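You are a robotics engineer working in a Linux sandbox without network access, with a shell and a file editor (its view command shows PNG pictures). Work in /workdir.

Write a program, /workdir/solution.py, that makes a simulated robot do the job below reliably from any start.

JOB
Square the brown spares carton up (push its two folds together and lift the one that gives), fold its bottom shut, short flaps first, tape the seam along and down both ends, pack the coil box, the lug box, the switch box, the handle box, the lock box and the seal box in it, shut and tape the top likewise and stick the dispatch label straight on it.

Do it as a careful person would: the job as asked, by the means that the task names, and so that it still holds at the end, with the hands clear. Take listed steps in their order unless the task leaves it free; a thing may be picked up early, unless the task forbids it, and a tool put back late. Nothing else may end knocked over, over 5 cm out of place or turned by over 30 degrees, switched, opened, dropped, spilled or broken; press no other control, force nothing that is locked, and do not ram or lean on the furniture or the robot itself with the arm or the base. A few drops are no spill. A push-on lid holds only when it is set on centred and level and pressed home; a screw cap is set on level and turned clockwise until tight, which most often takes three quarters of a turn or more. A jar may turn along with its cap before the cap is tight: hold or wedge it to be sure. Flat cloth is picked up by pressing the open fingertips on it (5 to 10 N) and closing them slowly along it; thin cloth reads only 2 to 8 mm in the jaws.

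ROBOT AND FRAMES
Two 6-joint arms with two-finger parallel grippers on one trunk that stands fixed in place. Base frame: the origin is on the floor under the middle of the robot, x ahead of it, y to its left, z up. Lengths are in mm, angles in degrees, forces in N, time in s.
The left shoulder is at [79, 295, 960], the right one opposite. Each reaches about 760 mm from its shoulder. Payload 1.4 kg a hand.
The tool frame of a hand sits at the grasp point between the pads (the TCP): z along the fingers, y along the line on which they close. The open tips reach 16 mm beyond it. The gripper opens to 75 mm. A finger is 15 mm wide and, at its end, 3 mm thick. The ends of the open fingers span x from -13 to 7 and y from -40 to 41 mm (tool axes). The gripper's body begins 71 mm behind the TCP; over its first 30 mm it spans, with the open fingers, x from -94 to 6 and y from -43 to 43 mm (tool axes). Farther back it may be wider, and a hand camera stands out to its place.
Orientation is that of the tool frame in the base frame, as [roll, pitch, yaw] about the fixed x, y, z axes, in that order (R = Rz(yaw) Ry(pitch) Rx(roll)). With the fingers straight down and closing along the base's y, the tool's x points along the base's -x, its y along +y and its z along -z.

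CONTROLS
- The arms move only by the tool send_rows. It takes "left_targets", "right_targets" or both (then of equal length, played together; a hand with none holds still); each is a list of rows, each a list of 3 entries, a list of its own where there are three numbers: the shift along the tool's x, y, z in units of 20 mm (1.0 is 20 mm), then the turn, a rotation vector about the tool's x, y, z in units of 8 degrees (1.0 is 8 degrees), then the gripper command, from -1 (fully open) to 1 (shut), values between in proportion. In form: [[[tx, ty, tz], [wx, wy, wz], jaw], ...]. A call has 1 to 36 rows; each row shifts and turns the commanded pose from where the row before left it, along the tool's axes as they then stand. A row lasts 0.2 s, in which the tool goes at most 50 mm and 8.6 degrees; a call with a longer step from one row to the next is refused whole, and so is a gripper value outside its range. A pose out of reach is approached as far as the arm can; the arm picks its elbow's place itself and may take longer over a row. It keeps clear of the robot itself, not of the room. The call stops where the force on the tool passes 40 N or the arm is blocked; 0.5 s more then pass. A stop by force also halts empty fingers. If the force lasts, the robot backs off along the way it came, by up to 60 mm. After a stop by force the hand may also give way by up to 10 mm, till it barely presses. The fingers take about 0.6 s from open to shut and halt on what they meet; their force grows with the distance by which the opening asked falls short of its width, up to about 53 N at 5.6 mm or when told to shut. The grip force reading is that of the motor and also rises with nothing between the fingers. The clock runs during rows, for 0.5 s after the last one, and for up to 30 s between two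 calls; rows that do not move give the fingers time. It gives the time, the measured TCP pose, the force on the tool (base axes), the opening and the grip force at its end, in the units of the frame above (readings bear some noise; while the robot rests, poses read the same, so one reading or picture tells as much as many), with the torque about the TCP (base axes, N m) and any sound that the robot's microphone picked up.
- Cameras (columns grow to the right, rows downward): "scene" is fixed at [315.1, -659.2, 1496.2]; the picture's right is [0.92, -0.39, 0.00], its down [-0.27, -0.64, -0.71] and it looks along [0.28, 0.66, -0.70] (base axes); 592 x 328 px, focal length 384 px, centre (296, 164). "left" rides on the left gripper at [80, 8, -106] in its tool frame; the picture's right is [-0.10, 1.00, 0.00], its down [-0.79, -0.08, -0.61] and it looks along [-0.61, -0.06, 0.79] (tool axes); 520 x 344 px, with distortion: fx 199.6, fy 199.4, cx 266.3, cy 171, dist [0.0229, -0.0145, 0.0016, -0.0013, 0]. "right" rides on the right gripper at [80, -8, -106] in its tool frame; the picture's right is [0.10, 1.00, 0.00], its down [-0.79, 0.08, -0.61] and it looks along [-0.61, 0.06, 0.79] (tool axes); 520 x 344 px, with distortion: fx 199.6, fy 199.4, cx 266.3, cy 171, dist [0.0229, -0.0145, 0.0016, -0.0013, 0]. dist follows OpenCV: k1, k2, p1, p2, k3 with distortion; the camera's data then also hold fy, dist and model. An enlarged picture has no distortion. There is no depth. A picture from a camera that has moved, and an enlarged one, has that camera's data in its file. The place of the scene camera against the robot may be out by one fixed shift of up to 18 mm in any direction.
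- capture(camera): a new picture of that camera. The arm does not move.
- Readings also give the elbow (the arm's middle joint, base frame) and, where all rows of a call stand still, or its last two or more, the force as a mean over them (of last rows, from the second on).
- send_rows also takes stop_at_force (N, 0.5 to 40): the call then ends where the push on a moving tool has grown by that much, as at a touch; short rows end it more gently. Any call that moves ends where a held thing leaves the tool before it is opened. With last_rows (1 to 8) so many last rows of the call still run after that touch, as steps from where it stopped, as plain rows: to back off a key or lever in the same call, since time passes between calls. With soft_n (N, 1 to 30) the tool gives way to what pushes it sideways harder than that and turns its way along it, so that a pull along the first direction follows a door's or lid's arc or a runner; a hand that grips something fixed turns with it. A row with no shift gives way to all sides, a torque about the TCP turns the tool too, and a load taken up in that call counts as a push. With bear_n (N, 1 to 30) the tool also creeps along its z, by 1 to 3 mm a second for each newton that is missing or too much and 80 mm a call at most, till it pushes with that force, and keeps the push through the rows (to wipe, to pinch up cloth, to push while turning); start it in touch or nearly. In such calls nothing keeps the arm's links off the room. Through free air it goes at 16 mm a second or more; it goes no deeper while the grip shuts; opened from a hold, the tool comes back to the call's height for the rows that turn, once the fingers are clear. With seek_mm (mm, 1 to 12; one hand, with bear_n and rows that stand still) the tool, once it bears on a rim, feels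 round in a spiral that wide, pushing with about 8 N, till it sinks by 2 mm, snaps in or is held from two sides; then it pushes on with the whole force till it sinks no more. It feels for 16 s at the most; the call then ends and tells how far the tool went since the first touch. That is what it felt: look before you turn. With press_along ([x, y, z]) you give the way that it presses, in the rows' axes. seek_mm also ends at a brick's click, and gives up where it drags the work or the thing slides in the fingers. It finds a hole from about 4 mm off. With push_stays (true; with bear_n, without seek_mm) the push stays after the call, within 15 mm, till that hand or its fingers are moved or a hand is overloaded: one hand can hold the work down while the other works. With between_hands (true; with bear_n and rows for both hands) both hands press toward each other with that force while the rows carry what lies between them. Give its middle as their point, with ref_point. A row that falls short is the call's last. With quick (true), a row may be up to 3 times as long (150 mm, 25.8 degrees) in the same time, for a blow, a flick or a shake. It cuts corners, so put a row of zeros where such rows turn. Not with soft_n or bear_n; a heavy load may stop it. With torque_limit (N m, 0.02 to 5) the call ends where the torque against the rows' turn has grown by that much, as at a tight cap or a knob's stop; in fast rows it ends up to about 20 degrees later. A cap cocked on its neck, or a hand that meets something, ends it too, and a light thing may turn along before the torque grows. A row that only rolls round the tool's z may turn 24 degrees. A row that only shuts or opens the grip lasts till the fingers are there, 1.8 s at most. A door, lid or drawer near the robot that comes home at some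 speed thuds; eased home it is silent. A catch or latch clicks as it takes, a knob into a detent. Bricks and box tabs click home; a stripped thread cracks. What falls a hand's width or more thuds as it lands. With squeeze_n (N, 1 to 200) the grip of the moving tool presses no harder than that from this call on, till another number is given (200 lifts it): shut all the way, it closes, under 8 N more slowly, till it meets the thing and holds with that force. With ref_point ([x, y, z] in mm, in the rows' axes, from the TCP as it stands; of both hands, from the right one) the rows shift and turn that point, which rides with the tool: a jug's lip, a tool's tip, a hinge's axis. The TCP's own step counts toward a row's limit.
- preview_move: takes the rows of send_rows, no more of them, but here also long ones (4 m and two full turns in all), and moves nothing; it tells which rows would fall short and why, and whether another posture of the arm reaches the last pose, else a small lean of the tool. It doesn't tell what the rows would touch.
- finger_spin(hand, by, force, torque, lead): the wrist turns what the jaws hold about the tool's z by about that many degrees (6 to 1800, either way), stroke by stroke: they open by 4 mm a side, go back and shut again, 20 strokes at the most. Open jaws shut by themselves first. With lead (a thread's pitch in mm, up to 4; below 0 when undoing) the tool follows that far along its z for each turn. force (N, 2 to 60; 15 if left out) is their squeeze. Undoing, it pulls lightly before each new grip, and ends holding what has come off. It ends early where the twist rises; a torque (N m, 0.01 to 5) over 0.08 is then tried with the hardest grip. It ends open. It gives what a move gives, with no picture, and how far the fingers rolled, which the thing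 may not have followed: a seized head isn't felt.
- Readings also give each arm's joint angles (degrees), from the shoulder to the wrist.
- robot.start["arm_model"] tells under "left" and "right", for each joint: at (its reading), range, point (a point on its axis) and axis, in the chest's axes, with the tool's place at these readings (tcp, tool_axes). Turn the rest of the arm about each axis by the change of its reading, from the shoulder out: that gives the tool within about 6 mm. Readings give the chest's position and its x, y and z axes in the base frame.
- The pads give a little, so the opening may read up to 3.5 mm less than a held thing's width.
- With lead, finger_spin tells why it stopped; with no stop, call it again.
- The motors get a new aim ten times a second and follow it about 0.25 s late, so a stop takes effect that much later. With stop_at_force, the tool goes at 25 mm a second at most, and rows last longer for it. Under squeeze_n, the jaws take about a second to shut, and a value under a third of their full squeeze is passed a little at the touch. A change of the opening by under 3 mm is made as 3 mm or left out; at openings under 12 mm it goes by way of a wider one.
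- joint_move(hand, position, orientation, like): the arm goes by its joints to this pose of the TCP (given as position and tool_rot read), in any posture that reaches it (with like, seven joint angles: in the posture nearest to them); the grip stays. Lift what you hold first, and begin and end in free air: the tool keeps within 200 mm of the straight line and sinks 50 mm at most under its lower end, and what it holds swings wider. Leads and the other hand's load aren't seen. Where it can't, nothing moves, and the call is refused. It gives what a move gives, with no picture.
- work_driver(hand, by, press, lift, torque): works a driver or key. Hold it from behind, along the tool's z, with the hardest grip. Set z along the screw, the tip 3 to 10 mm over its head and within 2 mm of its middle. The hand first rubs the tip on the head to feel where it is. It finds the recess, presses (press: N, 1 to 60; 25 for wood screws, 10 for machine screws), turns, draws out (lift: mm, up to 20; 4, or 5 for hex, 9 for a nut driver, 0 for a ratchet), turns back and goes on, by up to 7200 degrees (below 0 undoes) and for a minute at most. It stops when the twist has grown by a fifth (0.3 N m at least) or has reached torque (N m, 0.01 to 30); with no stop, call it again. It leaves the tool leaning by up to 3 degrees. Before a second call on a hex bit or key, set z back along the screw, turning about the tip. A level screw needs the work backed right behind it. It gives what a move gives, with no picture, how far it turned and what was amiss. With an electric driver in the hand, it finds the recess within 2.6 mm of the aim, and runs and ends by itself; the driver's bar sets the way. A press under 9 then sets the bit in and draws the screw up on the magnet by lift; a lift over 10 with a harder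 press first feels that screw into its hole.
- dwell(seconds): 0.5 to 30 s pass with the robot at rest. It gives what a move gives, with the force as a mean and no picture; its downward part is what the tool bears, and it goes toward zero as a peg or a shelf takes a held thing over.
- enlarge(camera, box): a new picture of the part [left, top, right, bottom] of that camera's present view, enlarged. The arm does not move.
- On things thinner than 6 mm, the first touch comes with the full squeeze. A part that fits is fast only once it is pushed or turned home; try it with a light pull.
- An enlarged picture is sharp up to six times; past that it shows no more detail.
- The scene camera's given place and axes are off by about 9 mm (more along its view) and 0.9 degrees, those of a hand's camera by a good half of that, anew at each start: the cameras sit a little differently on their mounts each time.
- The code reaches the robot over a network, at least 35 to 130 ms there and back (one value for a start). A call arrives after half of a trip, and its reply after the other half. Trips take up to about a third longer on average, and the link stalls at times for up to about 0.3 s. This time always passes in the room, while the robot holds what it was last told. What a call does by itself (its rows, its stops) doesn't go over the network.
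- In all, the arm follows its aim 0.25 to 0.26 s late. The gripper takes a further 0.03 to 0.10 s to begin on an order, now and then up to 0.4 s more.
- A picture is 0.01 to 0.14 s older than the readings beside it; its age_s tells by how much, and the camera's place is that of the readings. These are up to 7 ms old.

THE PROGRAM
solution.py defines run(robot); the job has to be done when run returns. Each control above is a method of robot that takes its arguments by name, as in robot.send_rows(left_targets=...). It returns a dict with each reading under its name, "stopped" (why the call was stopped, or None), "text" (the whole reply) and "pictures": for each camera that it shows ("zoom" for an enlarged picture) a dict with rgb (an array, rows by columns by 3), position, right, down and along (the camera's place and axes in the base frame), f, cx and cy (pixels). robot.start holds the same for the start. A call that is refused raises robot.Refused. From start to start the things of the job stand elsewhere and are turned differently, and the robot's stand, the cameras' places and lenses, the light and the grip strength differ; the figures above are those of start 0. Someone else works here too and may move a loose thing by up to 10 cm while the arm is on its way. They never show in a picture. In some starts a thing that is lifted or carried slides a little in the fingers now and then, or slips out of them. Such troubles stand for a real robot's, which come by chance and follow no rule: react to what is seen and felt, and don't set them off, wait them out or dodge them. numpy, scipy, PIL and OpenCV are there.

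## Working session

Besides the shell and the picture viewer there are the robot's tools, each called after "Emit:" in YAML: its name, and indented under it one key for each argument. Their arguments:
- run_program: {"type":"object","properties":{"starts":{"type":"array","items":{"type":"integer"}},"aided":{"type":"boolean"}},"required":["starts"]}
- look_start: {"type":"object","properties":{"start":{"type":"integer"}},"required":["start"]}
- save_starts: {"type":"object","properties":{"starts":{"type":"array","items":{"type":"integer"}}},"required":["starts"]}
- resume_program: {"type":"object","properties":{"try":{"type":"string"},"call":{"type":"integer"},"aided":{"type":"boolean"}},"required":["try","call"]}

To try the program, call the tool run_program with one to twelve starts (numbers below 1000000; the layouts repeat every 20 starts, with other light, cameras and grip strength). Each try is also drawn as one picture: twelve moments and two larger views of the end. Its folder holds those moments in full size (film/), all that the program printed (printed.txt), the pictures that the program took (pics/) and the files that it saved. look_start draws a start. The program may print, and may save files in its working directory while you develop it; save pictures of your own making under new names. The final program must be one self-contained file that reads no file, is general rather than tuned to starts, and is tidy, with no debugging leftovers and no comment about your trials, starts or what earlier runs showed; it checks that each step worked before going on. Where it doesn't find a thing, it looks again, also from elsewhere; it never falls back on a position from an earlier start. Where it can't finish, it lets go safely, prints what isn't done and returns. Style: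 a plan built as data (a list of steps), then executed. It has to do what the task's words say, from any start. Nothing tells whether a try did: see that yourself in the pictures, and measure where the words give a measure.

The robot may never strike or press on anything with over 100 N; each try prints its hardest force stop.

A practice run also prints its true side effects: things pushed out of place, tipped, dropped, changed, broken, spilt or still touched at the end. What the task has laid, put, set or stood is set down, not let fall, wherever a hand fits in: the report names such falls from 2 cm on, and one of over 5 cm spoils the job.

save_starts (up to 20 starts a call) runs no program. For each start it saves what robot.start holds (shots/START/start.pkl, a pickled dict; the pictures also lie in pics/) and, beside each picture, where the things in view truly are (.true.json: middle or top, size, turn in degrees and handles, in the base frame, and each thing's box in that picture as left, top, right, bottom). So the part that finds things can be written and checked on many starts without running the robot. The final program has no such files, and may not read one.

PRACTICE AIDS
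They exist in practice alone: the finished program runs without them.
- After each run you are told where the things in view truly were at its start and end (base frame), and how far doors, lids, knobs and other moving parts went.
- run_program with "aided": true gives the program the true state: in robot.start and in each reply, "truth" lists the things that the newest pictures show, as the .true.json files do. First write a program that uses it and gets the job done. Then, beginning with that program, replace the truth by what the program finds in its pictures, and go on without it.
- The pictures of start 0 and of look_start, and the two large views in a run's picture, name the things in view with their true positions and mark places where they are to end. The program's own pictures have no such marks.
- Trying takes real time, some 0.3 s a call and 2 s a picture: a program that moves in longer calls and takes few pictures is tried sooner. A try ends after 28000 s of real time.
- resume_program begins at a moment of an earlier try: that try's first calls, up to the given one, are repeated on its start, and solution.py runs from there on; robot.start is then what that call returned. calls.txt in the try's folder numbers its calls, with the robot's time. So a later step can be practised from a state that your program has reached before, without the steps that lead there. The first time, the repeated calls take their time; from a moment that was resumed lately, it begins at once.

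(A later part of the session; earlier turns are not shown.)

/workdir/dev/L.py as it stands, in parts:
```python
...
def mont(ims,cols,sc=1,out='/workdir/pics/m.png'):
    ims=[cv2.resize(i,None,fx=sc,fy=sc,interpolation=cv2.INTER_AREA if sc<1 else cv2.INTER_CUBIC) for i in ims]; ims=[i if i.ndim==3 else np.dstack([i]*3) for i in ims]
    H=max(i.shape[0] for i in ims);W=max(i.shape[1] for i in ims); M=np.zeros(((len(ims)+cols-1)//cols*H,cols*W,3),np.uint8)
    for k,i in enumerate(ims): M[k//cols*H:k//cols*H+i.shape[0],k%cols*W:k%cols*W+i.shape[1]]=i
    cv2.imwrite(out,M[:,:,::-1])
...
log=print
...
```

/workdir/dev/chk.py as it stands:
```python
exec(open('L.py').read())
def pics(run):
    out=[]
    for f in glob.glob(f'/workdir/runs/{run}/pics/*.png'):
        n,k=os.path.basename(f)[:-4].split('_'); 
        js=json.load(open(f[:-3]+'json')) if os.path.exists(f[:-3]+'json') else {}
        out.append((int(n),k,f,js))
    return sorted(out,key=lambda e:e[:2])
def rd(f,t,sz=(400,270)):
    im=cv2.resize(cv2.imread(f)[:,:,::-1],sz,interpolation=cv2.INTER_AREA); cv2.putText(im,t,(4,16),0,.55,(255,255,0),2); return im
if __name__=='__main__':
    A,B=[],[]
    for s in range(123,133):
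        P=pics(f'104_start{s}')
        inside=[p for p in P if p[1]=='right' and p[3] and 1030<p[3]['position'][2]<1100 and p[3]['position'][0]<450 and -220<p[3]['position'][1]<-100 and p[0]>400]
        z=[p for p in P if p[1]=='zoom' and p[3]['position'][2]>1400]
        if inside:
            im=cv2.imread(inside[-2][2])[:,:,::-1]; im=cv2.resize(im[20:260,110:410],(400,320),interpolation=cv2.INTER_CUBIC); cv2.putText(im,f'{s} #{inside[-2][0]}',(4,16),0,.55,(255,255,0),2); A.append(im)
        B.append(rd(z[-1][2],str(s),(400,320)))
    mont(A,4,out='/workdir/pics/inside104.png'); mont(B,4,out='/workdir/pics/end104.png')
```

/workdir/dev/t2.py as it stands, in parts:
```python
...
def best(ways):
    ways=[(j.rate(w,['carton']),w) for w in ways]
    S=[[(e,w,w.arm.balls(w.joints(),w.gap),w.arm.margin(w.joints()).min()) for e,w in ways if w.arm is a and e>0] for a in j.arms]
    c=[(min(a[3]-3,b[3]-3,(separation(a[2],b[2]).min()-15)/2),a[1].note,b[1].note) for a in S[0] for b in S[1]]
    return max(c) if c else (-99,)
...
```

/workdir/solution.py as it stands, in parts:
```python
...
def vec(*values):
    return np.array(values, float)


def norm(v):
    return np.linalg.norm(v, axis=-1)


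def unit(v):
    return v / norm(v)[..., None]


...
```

Emit:
run_program:
  starts: [133,134,135,136,137,138,139,140,141,142]

```text
start 133: the program ran to its end; ended at 1907 s after 1106 calls; force stops 0; side effects: none; picture: runs/105_start133/film.png
truly, at the start (base frame, mm): brown spares carton middle [369.0, -158.0, 742.0], turned -60.0 degrees; coil box middle [457.0, 143.0, 759.0], turned -106.0 degrees; brown spares carton inside top [331.0, -180.0, 818.0], turned -60.0 degrees; lug box middle [435.0, 38.0, 757.0], turned 57.0 degrees; switch box middle [475.0, 289.0, 755.0], turned 173.0 degrees; handle box middle [325.0, 190.0, 754.0], turned -96.0 degrees; lock box middle [343.0, 90.0, 753.0], turned -64.0 degrees; seal box middle [387.0, 319.0, 752.0], turned -119.0 degrees; dispatch label middle [604.0, 102.0, 815.0], turned -106.0 degrees; brown spares carton left wall middle [352.0, -128.0, 748.0], turned to 2.0 degrees (shut 90.0, open 0.0); brown spares carton left bottom flap middle [278.0, -170.0, 748.0], turned to 0.0 degrees (shut 90.0, open 0.0); brown spares carton front bottom flap middle [292.0, -202.0, 742.0], turned to 0.0 degrees (shut 90.0, open 0.0); brown spares carton left top flap middle [425.0, -85.0, 748.0], turned to 0.0 degrees (shut 90.0, open 0.0); brown spares carton front top flap middle [446.0, -114.0, 742.0], turned to 0.0 degrees (shut 90.0, open 0.0); brown spares carton back wall middle [444.0, -288.0, 751.0], turned to 178.0 degrees (shut 90.0, open 0.0); brown spares carton back bottom flap middle [367.0, -332.0, 751.0], turned to 0.0 degrees (shut 90.0, open 0.0)
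truly, at the end (base frame, mm): brown spares carton middle [468.0, -71.0, 792.0], turned -34.0 degrees; dispatch label middle [450.0, -111.0, 845.0], turned -124.0 degrees; brown spares carton back top flap middle [409.0, -171.0, 843.0], turned to 90.3 degrees (shut 90.0, open 0.0); brown spares carton back wall middle [388.0, -202.0, 792.0], turned to 92.5 degrees (shut 90.0, open 0.0); brown spares carton left top flap middle [368.0, -94.0, 839.0], turned to 90.0 degrees (shut 90.0, open 0.0); brown spares carton right top flap middle [488.0, -179.0, 839.0], turned to 90.0 degrees (shut 90.0, open 0.0); brown spares carton front top flap middle [447.0, -103.0, 843.0], turned to 90.2 degrees (shut 90.0, open 0.0); brown spares carton left wall middle [335.0, -74.0, 792.0], turned to 87.5 degrees (shut 90.0, open 0.0); brown spares carton right wall middle [521.0, -200.0, 792.0], turned to 87.5 degrees (shut 90.0, open 0.0); brown spares carton right bottom flap middle [488.0, -179.0, 745.0], turned to 89.7 degrees (shut 90.0, open 0.0)
truly, parts that move: brown spares carton left wall turns from 90 (shut) to 0 (open) degrees: 2 at the start, 2 to 100.8 on the way, 87.5 at the end; brown spares carton left bottom flap turns from 90 (shut) to 0 (open) degrees: 0 at the start, 0 to 159.1 on the way, 89.7 at the end; brown spares carton front bottom flap turns from 90 (shut) to 0 (open) degrees: 0 at the start, -5.1 to 90.4 on the way, 90 at the end; brown spares carton left top flap turns from 90 (shut) to 0 (open) degrees: 0 at the start, -1.7 to 143.5 on the way, 90 at the end; brown spares carton front top flap turns from 90 (shut) to 0 (open) degrees: 0 at the start, 0 to 90.3 on the way, 90.2 at the end; brown spares carton back wall turns from 90 (shut) to 0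 (open) degrees: 178 at the start, 45 to 178 on the way, 92.5 at the end; brown spares carton back bottom flap turns from 90 (shut) to 0 (open) degrees: 0 at the start, -5.5 to 90.3 on the way, 90 at the end; brown spares carton back top flap turns from 90 (shut) to 0 (open) degrees: 0 at the start, 0 to 90.4 on the way, 90.3 at the end
Done: the carton is packed, taped and labelled.

start 134: the program ran to its end; ended at 1891 s after 1151 calls; force stops 0; side effects: none; picture: runs/105_start134/film.png
truly, at the start (base frame, mm): coil box middle [500.0, 120.0, 759.0], turned 128.0 degrees; brown spares carton inside top [382.0, -296.0, 818.0], turned -61.0 degrees; lug box middle [437.0, -27.0, 757.0], turned 172.0 degrees; switch box middle [543.0, -96.0, 755.0], turned -101.0 degrees; handle box middle [387.0, 205.0, 754.0], turned -132.0 degrees; lock box middle [412.0, 78.0, 753.0], turned -88.0 degrees; seal box middle [340.0, 52.0, 752.0], turned -103.0 degrees; dispatch label middle [651.0, -3.0, 815.0], turned -99.0 degrees; brown spares carton left bottom flap middle [330.0, -284.0, 748.0], turned to 0.0 degrees (shut 90.0, open 0.0); brown spares carton front bottom flap middle [343.0, -317.0, 742.0], turned to 0.0 degrees (shut 90.0, open 0.0); brown spares carton left wall middle [404.0, -243.0, 748.0], turned to 2.0 degrees (shut 90.0, open 0.0); brown spares carton left top flap middle [479.0, -203.0, 748.0], turned to 0.0 degrees (shut 90.0, open 0.0); brown spares carton front top flap middle [499.0, -231.0, 742.0], turned to 0.0 degrees (shut 90.0, open 0.0); brown spares carton back bottom flap middle [416.0, -448.0, 751.0], turned to 0.0 degrees (shut 90.0, open 0.0); brown spares carton back wall middle [493.0, -406.0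, 751.0], turned to 178.0 degrees (shut 90.0, open 0.0); brown spares carton back top flap middle [571.0, -363.0, 751.0], turned to 0.0 degrees (shut 90.0, open 0.0)
truly, at the end (base frame, mm): brown spares carton middle [461.0, -79.0, 792.0], turned -35.0 degrees; seal box middle [503.0, -165.0, 759.0], turned -123.0 degrees; dispatch label middle [436.0, -109.0, 845.0], turned -123.0 degrees; brown spares carton back top flap middle [394.0, -173.0, 843.0], turned to 90.3 degrees (shut 90.0, open 0.0); brown spares carton left top flap middle [355.0, -100.0, 839.0], turned to 90.0 degrees (shut 90.0, open 0.0); brown spares carton back wall middle [372.0, -204.0, 792.0], turned to 89.4 degrees (shut 90.0, open 0.0); brown spares carton left wall middle [324.0, -78.0, 792.0], turned to 90.6 degrees (shut 90.0, open 0.0); brown spares carton right top flap middle [477.0, -183.0, 839.0], turned to 90.0 degrees (shut 90.0, open 0.0); brown spares carton front top flap middle [439.0, -110.0, 843.0], turned to 90.2 degrees (shut 90.0, open 0.0); brown spares carton back bottom flap middle [394.0, -173.0, 742.0], turned to 90.0 degrees (shut 90.0, open 0.0); brown spares carton right wall middle [508.0, -205.0, 792.0], turned to 90.6 degrees (shut 90.0, open 0.0)
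truly, parts that move: brown spares carton left bottom flap turns from 90 (shut) to 0 (open) degrees: 0 at the start, 0 to 153.5 on the way, 89.7 at the end; brown spares carton front bottom flap turns from 90 (shut) to 0 (open) degrees: 0 at the start, 0 to 90.5 on the way, 90 at the end; brown spares carton left wall turns from 90 (shut) to 0 (open) degrees: 2 at the start, 2 to 102.2 on the way, 90.6 at the end; brown spares carton left top flap turns from 90 (shut) to 0 (open) degrees: 0 at the start, -1 to 143.4 on the way, 90 at the end; brown spares carton front top flap turns from 90 (shut) to 0 (open) degrees: 0 at the start, 0 to 90.3 on the way, 90.2 at the end; brown spares carton back bottom flap turns from 90 (shut) to 0 (open) degrees: 0 at the start, 0 to 90.5 on the way, 90 at the end; brown spares carton back wall turns from 90 (shut) to 0 (open) degrees: 178 at the start, 45 to 178 on the way, 89.4 at the end; brown spares carton back top flap turns from 90 (shut) to 0 (open) degrees: 0 at the start, 0 to 90.3 on the way, 90.3 at the end
Trouble: the coil box is not between the jaws
Done: the carton is packed, taped and labelled.

start 135: the program ran to its end; ended at 2723 s after 1646 calls; force stops 0; side effects: none; picture: runs/105_start135/film.png
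truly, at the start (base frame, mm): brown spares carton middle [453.0, -165.0, 742.0], turned -52.0 degrees; coil box middle [468.0, 75.0, 759.0], turned -20.0 degrees; brown spares carton inside top [418.0, -193.0, 818.0], turned -52.0 degrees; lug box middle [542.0, 210.0, 757.0], turned -63.0 degrees; switch box middle [376.0, 252.0, 755.0], turned 102.0 degrees; handle box middle [361.0, 168.0, 754.0], turned 17.0 degrees; lock box middle [692.0, -45.0, 753.0], turned -144.0 degrees; seal box middle [358.0, 5.0, 752.0], turned -2.0 degrees; dispatch label middle [654.0, 73.0, 815.0], turned -72.0 degrees; brown spares carton left bottom flap middle [365.0, -190.0, 748.0], turned to 0.0 degrees (shut 90.0, open 0.0); brown spares carton front bottom flap middle [383.0, -220.0, 742.0], turned to 0.0 degrees (shut 90.0, open 0.0); brown spares carton left wall middle [432.0, -138.0, 748.0], turned to 2.0 degrees (shut 90.0, open 0.0); brown spares carton left top flap middle [498.0, -85.0, 748.0], turned to 0.0 degrees (shut 90.0, open 0.0); brown spares carton back bottom flap middle [476.0, -338.0, 751.0], turned to 0.0 degrees (shut 90.0, open 0.0); brown spares carton front top flap middle [523.0, -110.0, 742.0], turned to 0.0 degrees (shut 90.0, open 0.0); brown spares carton back wall middle [546.0, -283.0, 751.0], turned to 178.0 degrees (shut 90.0, open 0.0)
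truly, at the end (base frame, mm): brown spares carton middle [465.0, -76.0, 792.0], turned -34.0 degrees; seal box middle [511.0, -158.0, 759.0], turned 57.0 degrees; dispatch label middle [446.0, -116.0, 845.0], turned -124.0 degrees; brown spares carton back top flap middle [402.0, -173.0, 843.0], turned to 90.3 degrees (shut 90.0, open 0.0); brown spares carton left top flap middle [362.0, -99.0, 839.0], turned to 90.0 degrees (shut 90.0, open 0.0); brown spares carton back wall middle [381.0, -205.0, 792.0], turned to 90.6 degrees (shut 90.0, open 0.0); brown spares carton left wall middle [330.0, -78.0, 792.0], turned to 89.4 degrees (shut 90.0, open 0.0); brown spares carton front top flap middle [444.0, -108.0, 843.0], turned to 90.1 degrees (shut 90.0, open 0.0); brown spares carton right top flap middle [484.0, -182.0, 839.0], turned to 90.0 degrees (shut 90.0, open 0.0); brown spares carton back bottom flap middle [402.0, -173.0, 742.0], turned to 90.0 degrees (shut 90.0, open 0.0); brown spares carton left bottom flap middle [362.0, -99.0, 745.0], turned to 89.7 degrees (shut 90.0, open 0.0)
truly, parts that move: brown spares carton left bottom flap turns from 90 (shut) to 0 (open) degrees: 0 at the start, 0 to 159.9 on the way, 89.7 at the end; brown spares carton front bottom flap turns from 90 (shut) to 0 (open) degrees: 0 at the start, -9 to 90.4 on the way, 90 at the end; brown spares carton left wall turns from 90 (shut) to 0 (open) degrees: 2 at the start, 2 to 102.8 on the way, 89.4 at the end; brown spares carton left top flap turns from 90 (shut) to 0 (open) degrees: 0 at the start, -0.5 to 143.6 on the way, 90 at the end; brown spares carton back bottom flap turns from 90 (shut) to 0 (open) degrees: 0 at the start, -10.9 to 90.4 on the way, 90 at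 the end; brown spares carton front top flap turns from 90 (shut) to 0 (open) degrees: 0 at the start, -0.3 to 90.3 on the way, 90.1 at the end; brown spares carton back wall turns from 90 (shut) to 0 (open) degrees: 178 at the start, 45 to 178 on the way, 90.6 at the end; brown spares carton back top flap turns from 90 (shut) to 0 (open) degrees: 0 at the start, 0 to 90.4 on the way, 90.3 at the end
Trouble: stopped in row 4 (right hand): the held thing left the tool; the commanded pose is now the measured one
Trouble: the box has slipped out of the jaws
Trouble: stopped in row 4 (right hand): the held thing left the tool; the commanded pose is now the measured one
Trouble: stopped in row 9 (right hand): the held thing left the tool; the commanded pose is now the measured one
Trouble: right hand out of reach, approached as far as the arm can
Trouble: stopped in row 4 (left hand): the held thing left the tool; the commanded pose is now the measured one
Trouble: stopped in row 4 (left hand): the held thing left the tool; the commanded pose is now the measured one
Trouble: stopped in row 6 (right hand): the held thing left the tool; the commanded pose is now the measured one
Trouble: stopped in row 12 (right hand): the held thing left the tool; the commanded pose is now the measured one
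Done: the carton is packed, taped and labelled.

start 136: the program ran to its end; ended at 1960 s after 1111 calls; force stops 0; side effects: none; picture: runs/105_start136/film.png
truly, at the start (base frame, mm): brown spares carton middle [464.0, -155.0, 742.0], turned -75.0 degrees; coil box middle [353.0, 147.0, 759.0], turned -43.0 degrees; brown spares carton inside top [421.0, -166.0, 818.0], turned -75.0 degrees; lug box middle [633.0, -68.0, 757.0], turned -168.0 degrees; switch box middle [626.0, 253.0, 755.0], turned -7.0 degrees; handle box middle [536.0, 66.0, 754.0], turned 10.0 degrees; lock box middle [410.0, 17.0, 753.0], turned 170.0 degrees; seal box middle [458.0, 133.0, 752.0], turned -40.0 degrees; dispatch label middle [657.0, 107.0, 815.0], turned -112.0 degrees; brown spares carton front bottom flap middle [378.0, -178.0, 742.0], turned to 0.0 degrees (shut 90.0, open 0.0); brown spares carton left bottom flap middle [373.0, -143.0, 748.0], turned to 0.0 degrees (shut 90.0, open 0.0); brown spares carton left wall middle [455.0, -121.0, 748.0], turned to 2.0 degrees (shut 90.0, open 0.0); brown spares carton back bottom flap middle [417.0, -323.0, 751.0], turned to 0.0 degrees (shut 90.0, open 0.0); brown spares carton back wall middle [503.0, -300.0, 751.0], turned to 178.0 degrees (shut 90.0, open 0.0); brown spares carton right bottom flap middle [429.0, -356.0, 744.0], turned to -0.0 degrees (shut 90.0, open 0.0); brown spares carton left top flap middle [537.0, -99.0, 748.0], turned to 0.0 degrees (shut 90.0, open 0.0)
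truly, at the end (base frame, mm): brown spares carton middle [465.0, -65.0, 792.0], turned -35.0 degrees; seal box middle [507.0, -152.0, 759.0], turned -125.0 degrees; dispatch label middle [445.0, -106.0, 845.0], turned -124.0 degrees; brown spares carton back top flap middle [405.0, -164.0, 843.0], turned to 90.2 degrees (shut 90.0, open 0.0); brown spares carton back wall middle [383.0, -195.0, 792.0], turned to 92.6 degrees (shut 90.0, open 0.0); brown spares carton left top flap middle [365.0, -87.0, 839.0], turned to 89.9 degrees (shut 90.0, open 0.0); brown spares carton right top flap middle [484.0, -174.0, 839.0], turned to 89.9 degrees (shut 90.0, open 0.0); brown spares carton front top flap middle [444.0, -97.0, 843.0], turned to 90.2 degrees (shut 90.0, open 0.0); brown spares carton left wall middle [332.0, -67.0, 792.0], turned to 87.4 degrees (shut 90.0, open 0.0); brown spares carton back bottom flap middle [405.0, -164.0, 742.0], turned to 90.0 degrees (shut 90.0, open 0.0); brown spares carton right wall middle [516.0, -194.0, 792.0], turned to 87.4 degrees (shut 90.0, open 0.0)
truly, parts that move: brown spares carton front bottom flap turns from 90 (shut) to 0 (open) degrees: 0 at the start, 0 to 90.4 on the way, 90 at the end; brown spares carton left bottom flap turns from 90 (shut) to 0 (open) degrees: 0 at the start, 0 to 155.6 on the way, 89.7 at the end; brown spares carton left wall turns from 90 (shut) to 0 (open) degrees: 2 at the start, 2 to 101.6 on the way, 87.4 at the end; brown spares carton back bottom flap turns from 90 (shut) to 0 (open) degrees: 0 at the start, 0 to 90.3 on the way, 90 at the end; brown spares carton back wall turns from 90 (shut) to 0 (open) degrees: 178 at the start, 45 to 178 on the way, 92.6 at the end; brown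 spares carton right bottom flap turns from 90 (shut) to 0 (open) degrees: -0 at the start, -0.1 to 146.8 on the way, 89.7 at the end; brown spares carton left top flap turns from 90 (shut) to 0 (open) degrees: 0 at the start, -1.6 to 143.5 on the way, 89.9 at the end; brown spares carton front top flap turns from 90 (shut) to 0 (open) degrees: 0 at the start, 0 to 90.3 on the way, 90.2 at the end
Trouble: stopped in row 3 (right hand): the held thing left the tool; the commanded pose is now the measured one
Done: the carton is packed, taped and labelled.

start 137: the program ran to its end; ended at 1982 s after 1160 calls; force stops 0; side effects: none; picture: runs/105_start137/film.png
truly, at the start (base frame, mm): coil box middle [439.0, 109.0, 759.0], turned -83.0 degrees; brown spares carton inside top [502.0, -186.0, 818.0], turned -73.0 degrees; lug box middle [462.0, 319.0, 757.0], turned -174.0 degrees; switch box middle [587.0, 48.0, 755.0], turned -154.0 degrees; handle box middle [381.0, 214.0, 754.0], turned -18.0 degrees; lock box middle [396.0, -28.0, 753.0], turned 14.0 degrees; seal box middle [356.0, 93.0, 752.0], turned 95.0 degrees; dispatch label middle [600.0, 205.0, 815.0], turned -76.0 degrees; brown spares carton left bottom flap middle [453.0, -164.0, 748.0], turned to 0.0 degrees (shut 90.0, open 0.0); brown spares carton front bottom flap middle [459.0, -199.0, 742.0], turned to 0.0 degrees (shut 90.0, open 0.0); brown spares carton left wall middle [534.0, -140.0, 748.0], turned to 2.0 degrees (shut 90.0, open 0.0); brown spares carton back bottom flap middle [503.0, -343.0, 751.0], turned to 0.0 degrees (shut 90.0, open 0.0); brown spares carton back wall middle [588.0, -317.0, 751.0], turned to 178.0 degrees (shut 90.0, open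 0.0); brown spares carton left top flap middle [616.0, -115.0, 748.0], turned to 0.0 degrees (shut 90.0, open 0.0); brown spares carton front top flap middle [629.0, -148.0, 742.0], turned to 0.0 degrees (shut 90.0, open 0.0); label feeder middle [626.0, 211.0, 777.0], turned -76.0 degrees
truly, at the end (base frame, mm): brown spares carton middle [464.0, -76.0, 792.0], turned -34.0 degrees; seal box middle [503.0, -156.0, 759.0], turned -125.0 degrees; dispatch label middle [444.0, -108.0, 845.0], turned -124.0 degrees; brown spares carton back top flap middle [400.0, -172.0, 843.0], turned to 90.3 degrees (shut 90.0, open 0.0); brown spares carton back wall middle [378.0, -203.0, 792.0], turned to 90.4 degrees (shut 90.0, open 0.0); brown spares carton left top flap middle [360.0, -98.0, 839.0], turned to 90.0 degrees (shut 90.0, open 0.0); brown spares carton right top flap middle [482.0, -181.0, 839.0], turned to 90.3 degrees (shut 90.0, open 0.0); brown spares carton front top flap middle [442.0, -107.0, 843.0], turned to 90.3 degrees (shut 90.0, open 0.0); brown spares carton left wall middle [328.0, -77.0, 792.0], turned to 89.6 degrees (shut 90.0, open 0.0); brown spares carton back bottom flap middle [400.0, -172.0, 742.0], turned to 90.0 degrees (shut 90.0, open 0.0); brown spares carton left bottom flap middle [360.0, -98.0, 745.0], turned to 89.7 degrees (shut 90.0, open 0.0); brown spares carton right wall middle [514.0, -202.0, 792.0], turned to 89.6 degrees (shut 90.0, open 0.0)
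truly, parts that move: brown spares carton left bottom flap turns from 90 (shut) to 0 (open) degrees: 0 at the start, 0 to 155.9 on the way, 89.7 at the end; brown spares carton front bottom flap turns from 90 (shut) to 0 (open) degrees: 0 at the start, 0 to 90.6 on the way, 90 at the end; brown spares carton left wall turns from 90 (shut) to 0 (open) degrees: 2 at the start, 2 to 102 on the way, 89.6 at the end; brown spares carton back bottom flap turns from 90 (shut) to 0 (open) degrees: 0 at the start, 0 to 90.6 on the way, 90 at the end; brown spares carton back wall turns from 90 (shut) to 0 (open) degrees: 178 at the start, 45 to 178 on the way, 90.4 at the end; brown spares carton left top flap turns from 90 (shut) to 0 (open) degrees: 0 at the start, 0 to 143.5 on the way, 90 at the end; brown spares carton front top flap turns from 90 (shut) to 0 (open) degrees: 0 at the start, 0 to 90.4 on the way, 90.3 at the end; brown spares carton back top flap turns from 90 (shut) to 0 (open) degrees: 0 at the start, -0.2 to 90.4 on the way, 90.3 at the end
Trouble: the seal box is not between the jaws
Trouble: a place is out of reach of the right hand
Done: the carton is packed, taped and labelled.

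start 138: the program ran to its end; ended at 1969 s after 1182 calls; force stops 0; side effects: none; picture: runs/105_start138/film.png
truly, at the start (base frame, mm): brown spares carton middle [504.0, -191.0, 742.0], turned -93.0 degrees; coil box middle [515.0, 125.0, 759.0], turned -159.0 degrees; brown spares carton inside top [459.0, -189.0, 818.0], turned -93.0 degrees; lug box middle [670.0, 185.0, 757.0], turned 63.0 degrees; switch box middle [425.0, 175.0, 755.0], turned -39.0 degrees; handle box middle [622.0, 1.0, 754.0], turned 22.0 degrees; lock box middle [422.0, 70.0, 753.0], turned 39.0 degrees; seal box middle [525.0, 10.0, 752.0], turned 61.0 degrees; dispatch label middle [711.0, 37.0, 815.0], turned -87.0 degrees; brown spares carton front bottom flap middle [415.0, -187.0, 742.0], turned to 0.0 degrees (shut 90.0, open 0.0); brown spares carton back bottom flap middle [408.0, -337.0, 751.0], turned to 0.0 degrees (shut 90.0, open 0.0); brown spares carton left bottom flap middle [421.0, -152.0, 748.0], turned to 0.0 degrees (shut 90.0, open 0.0); brown spares carton back wall middle [496.0, -341.0, 751.0], turned to 178.0 degrees (shut 90.0, open 0.0); brown spares carton left wall middle [506.0, -156.0, 748.0], turned to 2.0 degrees (shut 90.0, open 0.0); brown spares carton front top flap middle [593.0, -196.0, 742.0], turned to 0.0 degrees (shut 90.0, open 0.0); brown spares carton back top flap middle [585.0, -345.0, 751.0], turned to 0.0 degrees (shut 90.0, open 0.0)
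truly, at the end (base frame, mm): brown spares carton middle [474.0, -68.0, 792.0], turned -34.0 degrees; seal box middle [516.0, -150.0, 759.0], turned 56.0 degrees; dispatch label middle [457.0, -103.0, 845.0], turned -124.0 degrees; brown spares carton back top flap middle [414.0, -166.0, 843.0], turned to 90.2 degrees (shut 90.0, open 0.0); brown spares carton left top flap middle [373.0, -91.0, 839.0], turned to 90.0 degrees (shut 90.0, open 0.0); brown spares carton back wall middle [393.0, -198.0, 792.0], turned to 91.8 degrees (shut 90.0, open 0.0); brown spares carton left wall middle [340.0, -71.0, 792.0], turned to 88.2 degrees (shut 90.0, open 0.0); brown spares carton front top flap middle [453.0, -99.0, 843.0], turned to 90.3 degrees (shut 90.0, open 0.0); brown spares carton right top flap middle [494.0, -174.0, 839.0], turned to 90.0 degrees (shut 90.0, open 0.0); brown spares carton back bottom flap middle [414.0, -166.0, 742.0], turned to 90.0 degrees (shut 90.0, open 0.0)
truly, parts that move: brown spares carton front bottom flap turns from 90 (shut) to 0 (open) degrees: 0 at the start, -0.5 to 90.4 on the way, 90 at the end; brown spares carton back bottom flap turns from 90 (shut) to 0 (open) degrees: 0 at the start, -0.5 to 90.3 on the way, 90 at the end; brown spares carton left bottom flap turns from 90 (shut) to 0 (open) degrees: 0 at the start, 0 to 141.4 on the way, 89.7 at the end; brown spares carton back wall turns from 90 (shut) to 0 (open) degrees: 178 at the start, 45 to 178 on the way, 91.8 at the end; brown spares carton left wall turns from 90 (shut) to 0 (open) degrees: 2 at the start, 2 to 101 on the way, 88.2 at the end; brown spares carton front top flap turns from 90 (shut) to 0 (open) degrees: 0 at the start, -0.6 to 90.3 on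 the way, 90.3 at the end; brown spares carton back top flap turns from 90 (shut) to 0 (open) degrees: 0 at the start, -0.5 to 90.4 on the way, 90.2 at the end; brown spares carton left top flap turns from 90 (shut) to 0 (open) degrees: 0 at the start, -0.8 to 143.6 on the way, 90 at the end
Done: the carton is packed, taped and labelled.

start 139: the program ran to its end; ended at 1821 s after 1096 calls; force stops 0; side effects: none; picture: runs/105_start139/film.png
truly, at the start (base frame, mm): brown spares carton middle [412.0, -77.0, 742.0], turned -75.0 degrees; coil box middle [507.0, 230.0, 759.0], turned 13.0 degrees; brown spares carton inside top [369.0, -88.0, 818.0], turned -75.0 degrees; lug box middle [433.0, 352.0, 757.0], turned 109.0 degrees; switch box middle [623.0, 252.0, 755.0], turned -62.0 degrees; handle box middle [352.0, 271.0, 754.0], turned -2.0 degrees; lock box middle [515.0, 114.0, 753.0], turned -55.0 degrees; seal box middle [368.0, 113.0, 752.0], turned 112.0 degrees; dispatch label middle [630.0, 122.0, 815.0], turned -92.0 degrees; brown spares carton left bottom flap middle [321.0, -64.0, 748.0], turned to 0.0 degrees (shut 90.0, open 0.0); brown spares carton front bottom flap middle [326.0, -99.0, 742.0], turned to 0.0 degrees (shut 90.0, open 0.0); brown spares carton left wall middle [403.0, -43.0, 748.0], turned to 2.0 degrees (shut 90.0, open 0.0); brown spares carton back bottom flap middle [364.0, -244.0, 751.0], turned to 0.0 degrees (shut 90.0, open 0.0); brown spares carton left top flap middle [485.0, -21.0, 748.0], turned to 0.0 degrees (shut 90.0, open 0.0); brown spares carton back wall middle [450.0, -222.0, 751.0], turned to 178.0 degrees (shut 90.0, open 0.0); brown spares carton front top flap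 middle [498.0, -54.0, 742.0], turned to 0.0 degrees (shut 90.0, open 0.0)
truly, at the end (base frame, mm): brown spares carton middle [468.0, -75.0, 792.0], turned -35.0 degrees; seal box middle [509.0, -156.0, 759.0], turned -123.0 degrees; dispatch label middle [447.0, -118.0, 845.0], turned -127.0 degrees; brown spares carton back top flap middle [406.0, -173.0, 843.0], turned to 90.3 degrees (shut 90.0, open 0.0); brown spares carton back wall middle [384.0, -204.0, 792.0], turned to 92.3 degrees (shut 90.0, open 0.0); brown spares carton left top flap middle [367.0, -96.0, 839.0], turned to 90.0 degrees (shut 90.0, open 0.0); brown spares carton right top flap middle [486.0, -183.0, 839.0], turned to 90.0 degrees (shut 90.0, open 0.0); brown spares carton front top flap middle [446.0, -106.0, 843.0], turned to 90.2 degrees (shut 90.0, open 0.0); brown spares carton left wall middle [334.0, -76.0, 792.0], turned to 87.7 degrees (shut 90.0, open 0.0); brown spares carton left bottom flap middle [367.0, -96.0, 745.0], turned to 89.7 degrees (shut 90.0, open 0.0); brown spares carton right wall middle [518.0, -204.0, 792.0], turned to 87.7 degrees (shut 90.0, open 0.0)
truly, parts that move: brown spares carton left bottom flap turns from 90 (shut) to 0 (open) degrees: 0 at the start, 0 to 158.8 on the way, 89.7 at the end; brown spares carton front bottom flap turns from 90 (shut) to 0 (open) degrees: 0 at the start, -6.8 to 90.5 on the way, 90 at the end; brown spares carton left wall turns from 90 (shut) to 0 (open) degrees: 2 at the start, 2 to 102.6 on the way, 87.7 at the end; brown spares carton back bottom flap turns from 90 (shut) to 0 (open) degrees: 0 at the start, -8 to 90.4 on the way, 90 at the end; brown spares carton left top flap turns from 90 (shut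) to 0 (open) degrees: 0 at the start, 0 to 143.5 on the way, 90 at the end; brown spares carton back wall turns from 90 (shut) to 0 (open) degrees: 178 at the start, 45 to 178 on the way, 92.3 at the end; brown spares carton front top flap turns from 90 (shut) to 0 (open) degrees: 0 at the start, 0 to 90.3 on the way, 90.2 at the end; brown spares carton back top flap turns from 90 (shut) to 0 (open) degrees: 0 at the start, -0.2 to 90.4 on the way, 90.3 at the end
Done: the carton is packed, taped and labelled.

start 140: the program ran to its end; ended at 1870 s after 1138 calls; force stops 0; side effects: none; picture: runs/105_start140/film.png
truly, at the start (base frame, mm): brown spares carton middle [493.0, -65.0, 742.0], turned -75.0 degrees; coil box middle [620.0, 199.0, 759.0], turned -93.0 degrees; brown spares carton inside top [450.0, -76.0, 818.0], turned -75.0 degrees; lug box middle [615.0, 103.0, 757.0], turned 108.0 degrees; switch box middle [524.0, 132.0, 755.0], turned -177.0 degrees; handle box middle [436.0, 208.0, 754.0], turned -80.0 degrees; lock box middle [573.0, 320.0, 753.0], turned -13.0 degrees; seal box middle [492.0, 302.0, 752.0], turned -3.0 degrees; dispatch label middle [725.0, 154.0, 815.0], turned -79.0 degrees; brown spares carton left bottom flap middle [402.0, -53.0, 748.0], turned to 0.0 degrees (shut 90.0, open 0.0); brown spares carton front bottom flap middle [407.0, -88.0, 742.0], turned to 0.0 degrees (shut 90.0, open 0.0); brown spares carton left wall middle [484.0, -31.0, 748.0], turned to 2.0 degrees (shut 90.0, open 0.0); brown spares carton back bottom flap middle [445.0, -233.0, 751.0], turned to 0.0 degrees (shut 90.0, open 0.0); brown spares carton right bottom flap middle [458.0, -266.0, 744.0], turned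 to -0.0 degrees (shut 90.0, open 0.0); brown spares carton back wall middle [531.0, -210.0, 751.0], turned to 178.0 degrees (shut 90.0, open 0.0); brown spares carton left top flap middle [567.0, -10.0, 748.0], turned to 0.0 degrees (shut 90.0, open 0.0)
truly, at the end (base frame, mm): brown spares carton middle [474.0, -70.0, 792.0], turned -35.0 degrees; seal box middle [513.0, -152.0, 759.0], turned -125.0 degrees; dispatch label middle [457.0, -111.0, 845.0], turned -125.0 degrees; brown spares carton back top flap middle [414.0, -169.0, 843.0], turned to 90.3 degrees (shut 90.0, open 0.0); brown spares carton back wall middle [392.0, -200.0, 792.0], turned to 92.5 degrees (shut 90.0, open 0.0); brown spares carton left top flap middle [373.0, -92.0, 839.0], turned to 90.0 degrees (shut 90.0, open 0.0); brown spares carton right top flap middle [493.0, -178.0, 839.0], turned to 90.0 degrees (shut 90.0, open 0.0); brown spares carton front top flap middle [453.0, -102.0, 843.0], turned to 90.2 degrees (shut 90.0, open 0.0); brown spares carton left wall middle [341.0, -72.0, 792.0], turned to 87.5 degrees (shut 90.0, open 0.0); brown spares carton right wall middle [525.0, -199.0, 792.0], turned to 87.5 degrees (shut 90.0, open 0.0)
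truly, parts that move: brown spares carton left bottom flap turns from 90 (shut) to 0 (open) degrees: 0 at the start, 0 to 150.1 on the way, 89.7 at the end; brown spares carton front bottom flap turns from 90 (shut) to 0 (open) degrees: 0 at the start, 0 to 90.3 on the way, 90 at the end; brown spares carton left wall turns from 90 (shut) to 0 (open) degrees: 2 at the start, 2 to 103.7 on the way, 87.5 at the end; brown spares carton back bottom flap turns from 90 (shut) to 0 (open) degrees: 0 at the start, 0 to 90.3 on the way, 90 at the end; brown spares carton right bottom flap turns from 90 (shut) to 0 (open) degrees: -0 at the start, -0 to 147.1 on the way, 89.7 at the end; brown spares carton back wall turns from 90 (shut) to 0 (open) degrees: 178 at the start, 45 to 178 on the way, 92.5 at the end; brown spares carton left top flap turns from 90 (shut) to 0 (open) degrees: 0 at the start, -3.2 to 143.6 on the way, 90 at the end; brown spares carton right wall turns from 90 (shut) to 0 (open) degrees: 2 at the start, 2 to 135 on the way, 87.5 at the end
Trouble: stopped in row 14 (right hand): the held thing left the tool; the commanded pose is now the measured one
Trouble: stopped in row 7 (right hand): the held thing left the tool; the commanded pose is now the measured one
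Trouble: stopped in row 6 (right hand): the held thing left the tool; the commanded pose is now the measured one
Done: the carton is packed, taped and labelled.

start 141: the program ran to its end; ended at 2234 s after 1415 calls; force stops 0; side effects: none; picture: runs/105_start141/film.png
truly, at the start (base frame, mm): brown spares carton middle [473.0, -253.0, 742.0], turned -69.0 degrees; coil box middle [376.0, 134.0, 759.0], turned -79.0 degrees; brown spares carton inside top [432.0, -269.0, 818.0], turned -69.0 degrees; lug box middle [480.0, -70.0, 757.0], turned 107.0 degrees; switch box middle [493.0, 8.0, 755.0], turned 84.0 degrees; handle box middle [289.0, 201.0, 754.0], turned 7.0 degrees; lock box middle [527.0, 136.0, 753.0], turned -146.0 degrees; seal box middle [388.0, -55.0, 752.0], turned -110.0 degrees; dispatch label middle [644.0, -12.0, 815.0], turned -64.0 degrees; brown spares carton left bottom flap middle [381.0, -251.0, 748.0], turned to 0.0 degrees (shut 90.0, open 0.0); brown spares carton front bottom flap middle [391.0, -286.0, 742.0], turned to 0.0 degrees (shut 90.0, open 0.0); brown spares carton left wall middle [460.0, -221.0, 748.0], turned to 2.0 degrees (shut 90.0, open 0.0); brown spares carton back bottom flap middle [445.0, -425.0, 751.0], turned to 0.0 degrees (shut 90.0, open 0.0); brown spares carton back wall middle [528.0, -393.0, 751.0], turned to 178.0 degrees (shut 90.0, open 0.0); brown spares carton left top flap middle [540.0, -190.0, 748.0], turned to 0.0 degrees (shut 90.0, open 0.0); brown spares carton front top flap middle [556.0, -221.0, 742.0], turned to 0.0 degrees (shut 90.0, open 0.0)
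truly, at the end (base frame, mm): brown spares carton middle [453.0, -101.0, 792.0], turned -35.0 degrees; seal box middle [492.0, -185.0, 759.0], turned 58.0 degrees; dispatch label middle [425.0, -135.0, 845.0], turned -124.0 degrees; brown spares carton back top flap middle [391.0, -199.0, 843.0], turned to 90.3 degrees (shut 90.0, open 0.0); brown spares carton left top flap middle [351.0, -122.0, 839.0], turned to 89.9 degrees (shut 90.0, open 0.0); brown spares carton back wall middle [369.0, -230.0, 792.0], turned to 92.0 degrees (shut 90.0, open 0.0); brown spares carton front top flap middle [431.0, -133.0, 843.0], turned to 90.1 degrees (shut 90.0, open 0.0); brown spares carton right top flap middle [470.0, -209.0, 839.0], turned to 90.2 degrees (shut 90.0, open 0.0); brown spares carton left wall middle [319.0, -101.0, 792.0], turned to 88.0 degrees (shut 90.0, open 0.0); brown spares carton back bottom flap middle [391.0, -199.0, 742.0], turned to 90.0 degrees (shut 90.0, open 0.0); brown spares carton right wall middle [502.0, -230.0, 792.0], turned to 88.0 degrees (shut 90.0, open 0.0)
truly, parts that move: brown spares carton left bottom flap turns from 90 (shut) to 0 (open) degrees: 0 at the start, 0 to 149 on the way, 89.7 at the end; brown spares carton front bottom flap turns from 90 (shut) to 0 (open) degrees: 0 at the start, -1 to 90.4 on the way, 90 at the end; brown spares carton left wall turns from 90 (shut) to 0 (open) degrees: 2 at the start, 2 to 102.8 on the way, 88 at the end; brown spares carton back bottom flap turns from 90 (shut) to 0 (open) degrees: 0 at the start, -0.6 to 90.3 on the way, 90 at the end; brown spares carton back wall turns from 90 (shut) to 0 (open) degrees: 178 at the start, 45 to 178 on the way, 92 at the end; brown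 spares carton left top flap turns from 90 (shut) to 0 (open) degrees: 0 at the start, -2.6 to 143.6 on the way, 89.9 at the end; brown spares carton front top flap turns from 90 (shut) to 0 (open) degrees: 0 at the start, 0 to 90.3 on the way, 90.1 at the end; brown spares carton back top flap turns from 90 (shut) to 0 (open) degrees: 0 at the start, -0.3 to 90.4 on the way, 90.3 at the end
Trouble: the switch box is not between the jaws
Trouble: a place is out of reach of the right hand
Trouble: stopped in row 11 (right hand): the held thing left the tool; the commanded pose is now the measured one
Trouble: stopped in row 11 (right hand): the held thing left the tool; the commanded pose is now the measured one
Trouble: stopped in row 8 (right hand): the held thing left the tool; the commanded pose is now the measured one
Trouble: stopped in row 4 (right hand): the held thing left the tool; the commanded pose is now the measured one
Trouble: stopped in row 11 (left hand): the held thing left the tool; the commanded pose is now the measured one
Trouble: stopped in row 3 (left hand): the held thing left the tool; the commanded pose is now the measured one
Trouble: stopped in row 5 (left hand): the held thing left the tool; the commanded pose is now the measured one
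Trouble: stopped in row 7 (left hand): the held thing left the tool; the commanded pose is now the measured one
Done: the carton is packed, taped and labelled.

start 142: the program ran to its end; ended at 1809 s after 1098 calls; force stops 0; side effects: none; picture: runs/105_start142/film.png
truly, at the start (base frame, mm): brown spares carton middle [533.0, -142.0, 742.0], turned -89.0 degrees; coil box middle [425.0, 47.0, 759.0], turned -75.0 degrees; brown spares carton inside top [488.0, -142.0, 818.0], turned -89.0 degrees; lug box middle [541.0, 16.0, 757.0], turned 76.0 degrees; switch box middle [563.0, 116.0, 755.0], turned -78.0 degrees; handle box middle [483.0, 281.0, 754.0], turned -143.0 degrees; lock box middle [474.0, 166.0, 753.0], turned 32.0 degrees; seal box middle [580.0, 278.0, 752.0], turned -9.0 degrees; dispatch label middle [691.0, 117.0, 815.0], turned -68.0 degrees; brown spares carton left bottom flap middle [447.0, -108.0, 748.0], turned to 0.0 degrees (shut 90.0, open 0.0); brown spares carton front bottom flap middle [444.0, -143.0, 742.0], turned to 0.0 degrees (shut 90.0, open 0.0); brown spares carton back bottom flap middle [446.0, -293.0, 751.0], turned to 0.0 degrees (shut 90.0, open 0.0); brown spares carton left wall middle [532.0, -107.0, 748.0], turned to 2.0 degrees (shut 90.0, open 0.0); brown spares carton back wall middle [535.0, -292.0, 751.0], turned to 178.0 degrees (shut 90.0, open 0.0); brown spares carton left top flap middle [617.0, -106.0, 748.0], turned to 0.0 degrees (shut 90.0, open 0.0); brown spares carton front top flap middle [622.0, -141.0, 742.0], turned to 0.0 degrees (shut 90.0, open 0.0)
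truly, at the end (base frame, mm): brown spares carton middle [471.0, -75.0, 792.0], turned -33.0 degrees; seal box middle [513.0, -155.0, 759.0], turned -122.0 degrees; dispatch label middle [452.0, -117.0, 845.0], turned -124.0 degrees; brown spares carton back top flap middle [414.0, -175.0, 843.0], turned to 90.3 degrees (shut 90.0, open 0.0); brown spares carton left top flap middle [371.0, -100.0, 839.0], turned to 90.0 degrees (shut 90.0, open 0.0); brown spares carton back wall middle [393.0, -207.0, 792.0], turned to 92.6 degrees (shut 90.0, open 0.0); brown spares carton left wall middle [338.0, -80.0, 792.0], turned to 87.4 degrees (shut 90.0, open 0.0); brown spares carton front top flap middle [450.0, -107.0, 843.0], turned to 90.2 degrees (shut 90.0, open 0.0); brown spares carton right top flap middle [493.0, -182.0, 839.0], turned to 90.0 degrees (shut 90.0, open 0.0); brown spares carton right wall middle [526.0, -202.0, 792.0], turned to 87.4 degrees (shut 90.0, open 0.0)
truly, parts that move: brown spares carton left bottom flap turns from 90 (shut) to 0 (open) degrees: 0 at the start, 0 to 143.4 on the way, 89.7 at the end; brown spares carton front bottom flap turns from 90 (shut) to 0 (open) degrees: 0 at the start, 0 to 90.4 on the way, 90 at the end; brown spares carton back bottom flap turns from 90 (shut) to 0 (open) degrees: 0 at the start, -0.1 to 90.5 on the way, 90 at the end; brown spares carton left wall turns from 90 (shut) to 0 (open) degrees: 2 at the start, 2 to 102.6 on the way, 87.4 at the end; brown spares carton back wall turns from 90 (shut) to 0 (open) degrees: 178 at the start, 45 to 178 on the way, 92.6 at the end; brown spares carton left top flap turns from 90 (shut) to 0 (open) degrees: 0 at the start, -0.4 to 143.5 on the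 way, 90 at the end; brown spares carton front top flap turns from 90 (shut) to 0 (open) degrees: 0 at the start, -0.6 to 90.3 on the way, 90.2 at the end; brown spares carton back top flap turns from 90 (shut) to 0 (open) degrees: 0 at the start, 0 to 90.3 on the way, 90.3 at the end
Done: the carton is packed, taped and labelled.
```

```bash
cd /workdir/dev; cat > z_.py <<'EOF'
from chk import *
W={133:((335,-74),(521,-200)),134:((324,-78),(508,-205)),135:((330,-78),(516,-203)),136:((332,-67),(516,-194)),137:((328,-77),(514,-202)),138:((340,-71),(527,-195)),139:((334,-76),(518,-204)),140:((341,-72),(525,-199)),141:((319,-101),(502,-230)),142:((338,-80),(526,-202))}
A=[]; sz=(230,190)
def tag(im,t):
    im=cv2.resize(np.ascontiguousarray(im),sz,interpolation=cv2.INTER_AREA); cv2.putText(im,t,(4,14),0,.5,(255,255,0),2); return im
for s,(l,r) in W.items():
    P=pics(f'105_start{s}'); last=P[-1][0]
    R=[p for p in P if p[1]=='right']
    p=[a for a,b in zip(R,R[1:]) if b[0]-a[0]==2 and norm(vec(*a[3]['position'])-b[3]['position'])<5 and a[0]>400][-1]
    A.append(tag(cv2.imread(p[2])[0:240,120:400,::-1],f'{s} inside'))
    c=vec(*l,792); n=unit(c-vec(*r,792))
    F=[f for k,kind,f,js in P if kind=='zoom' and unit(vec(*js['position'])-c)@n>.15 and js['position'][2]<1300]
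    A.append(tag(cv2.imread(F[-2])[::-1,::-1,::-1],'left'))
    c=vec(*r,792); n=-n; u=np.cross(Z,n)
    a,b=np.meshgrid(np.arange(-100,100,.66),np.arange(75,-75,-.66)); G=c+a[...,None]*u+b[...,None]*Z; best=None
    for k,kind,f,js in P:
        if k<p[0]+40: continue
        q=vec(*js['position']); R=np.array([js['right'],js['down'],js['along']]); fac=unit(q-c)@n; L_=(G-q)@R.T
        if fac<.1 or L_[...,2].min()<20: continue
        im=cv2.remap(cv2.imread(f)[:,:,::-1],(L_[...,0]/L_[...,2]*js['f']+js['cx']).astype('f'),(L_[...,1]/L_[...,2]*js['f']+js['cy']).astype('f'),cv2.INTER_LINEAR)
        q=im[40:190,60:240].astype(float)+1; t=np.log(q[...,0]**2/q[...,1]/q[...,2])
        sc=((q[...,0]/q[...,2])>1.25).mean()*2+min(fac,.5)+(t[10:60,70:110].mean()-t[10:60,:25].mean()>.1)
        if best is None or sc>best[0]: best=(sc,im)
    A.append(tag(best[1],'right'))
    A.append(tag(cv2.imread([p for p in P if p[1]=='zoom' and p[3]['position'][2]>1300][-1][2])[:,:,::-1],'top'))
mont(A,8,out='/workdir/pics/check105.png')
EOF
python3 z_.py; cd ..; cmp solution.py runs/105_start133/solution.py && cmp solution.py runs/104_start123/solution.py && echo same; for r in runs/10[45]_*; do echo -n "${r:14}:$(grep -c 'left the tool' $r/printed.txt)/$(grep -c 'slipped out' $r/printed.txt)/$(grep -vc 'left the tool\|slipped out\|^Done' $r/printed.txt) "; done; echo; grep -n -i "start [0-9]\|trial\|debug\|earlier run\|todo\|truth\|aided" solution.py; grep -n "#" solution.py | grep -v "# ----" | cut -c1-170 | sed 's/^[0-9]*:.*# /# /' | head -90
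```

```text
same
123:7/2/0 124:0/0/0 125:3/0/0 126:0/0/0 127:0/0/0 128:1/0/1 129:2/0/1 130:0/0/0 131:0/0/0 132:7/0/0 133:0/0/0 134:0/0/1 135:7/1/1 136:1/0/0 137:0/0/2 138:0/0/0 139:0/0/0 140:3/0/0 141:8/0/2 142:0/0/0 
267:        trials = (aim.shifted(share * shift) for share in (1, 0.6, 0.3))
268:        return next((trial for trial in trials if self.margin(self.solve(trial.pose)) > -2), aim)
970:                    trial = replace(thing, **{name: getattr(thing, name) + sign * scale * step})
971:                    score = self.score(trial)
973:                        thing, best = trial, score
1810:    place, trial = STATIONS[station][0].moved_to(near.x, near.y, near.yaw), copy(job)
1812:    trial.things, trial.held_gun, shapes, ways = {**fixtures, 'carton': place}, HeldGun(Pose()), [place], []
1815:        ways = [([way for way in opening_ways(trial, 0) if way.arm is arm], ['carton']) for arm in job.arms]
1817:        ways = [(peeling_ways(trial, fixtures['label']), ['feeder', 'label']), ([rubbing_way(trial, 0)], ['carton'])]
1818:        ways += [(rolling_ways(trial, stretch), ['carton', 'gun']) for stretch in STRETCHES.values()]
1820:    return min([1, 0.5 + room / 50 - 9 * (room < 4)] + [2 * trial.merit(*each) for each in ways])
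# the elbow's angle at full stretch
# degrees that a joint yields for each N m
# how far the links bend besides, as a share of that
# the middle of the fingers' ends, in the tool frame
# Balls (x, y, z, radius) that cover the links, the gripper's body with its camera, and one finger.
# so many of an arm's first balls cover the ends of its fingers
# and so many of its last ones cover its links
# true less motor angles, found by the calibration
# true less given place of the base
# the camera in the tool frame
# added to the command to make up for friction
# length and angle of one row
# how often something has slipped out of a hand
# the carton; length and width are inner ones
# from the carton's middle to the flaps' creases
# in the tape gun's frame, whose origin is the middle of the roll
# the height of its lowest corner
# how it leans about the base's y and x
# how far its handle is up, as when it stands on its head or leans on something
# till the handle's end is on the table
# the angle between front and left wall
# Ranges of hue and saturation after the white balance, and of brightness as a share of the table's.
# how far each unknown is expected to be from zero
# offsets, mount, base and flex
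# Joint angles of the right arm; the left one mirrors them.
# the trunk
# the mast
# what stands on the table, by name
# the boxes in the carton, by their places in its frame
# where the carton is worked on
# how often the present stretch of tape has been rolled on
# which way the flat carton was turned last
# how far the walls are bent in order to come back square
# how often the present step has failed
# the carton's yaw for most of the work
# seconds for which a crease is held to make it set
# the share of its fold that a crease keeps then
# Where the hands reach the carton best at each stage, and how far its middle has to be from the table's edge.
# angle, push
# a gun that has rolled over is known less well
# upside down, the side plate covers so much more of the handle
# for the lower one of the fingertips
# for the fingers' backs and the roll
# the hub shows even if the roll gleams
# more than the flat jaws allow
# the height of the roller's axis on the seam
# and how far out it is on an end wall
# a stroke that has failed may have run beside the seam
# well off the edge, over which the roller would run away
# for a better grip
# the tape is cut on the way, while the carton is still held
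# what has been rolled twice may stay hidden in places
# Height above a slot, shift towards the seam, shift backward for each degree of lean, and share of any extra lean.
# look for it afresh
# shut, the fingers hide another part of the floor
# from the seam to the middle of the label
# so much of the label's length is between the fingers
# looks or feels whether the step has worked
# the station where the carton has to be
```

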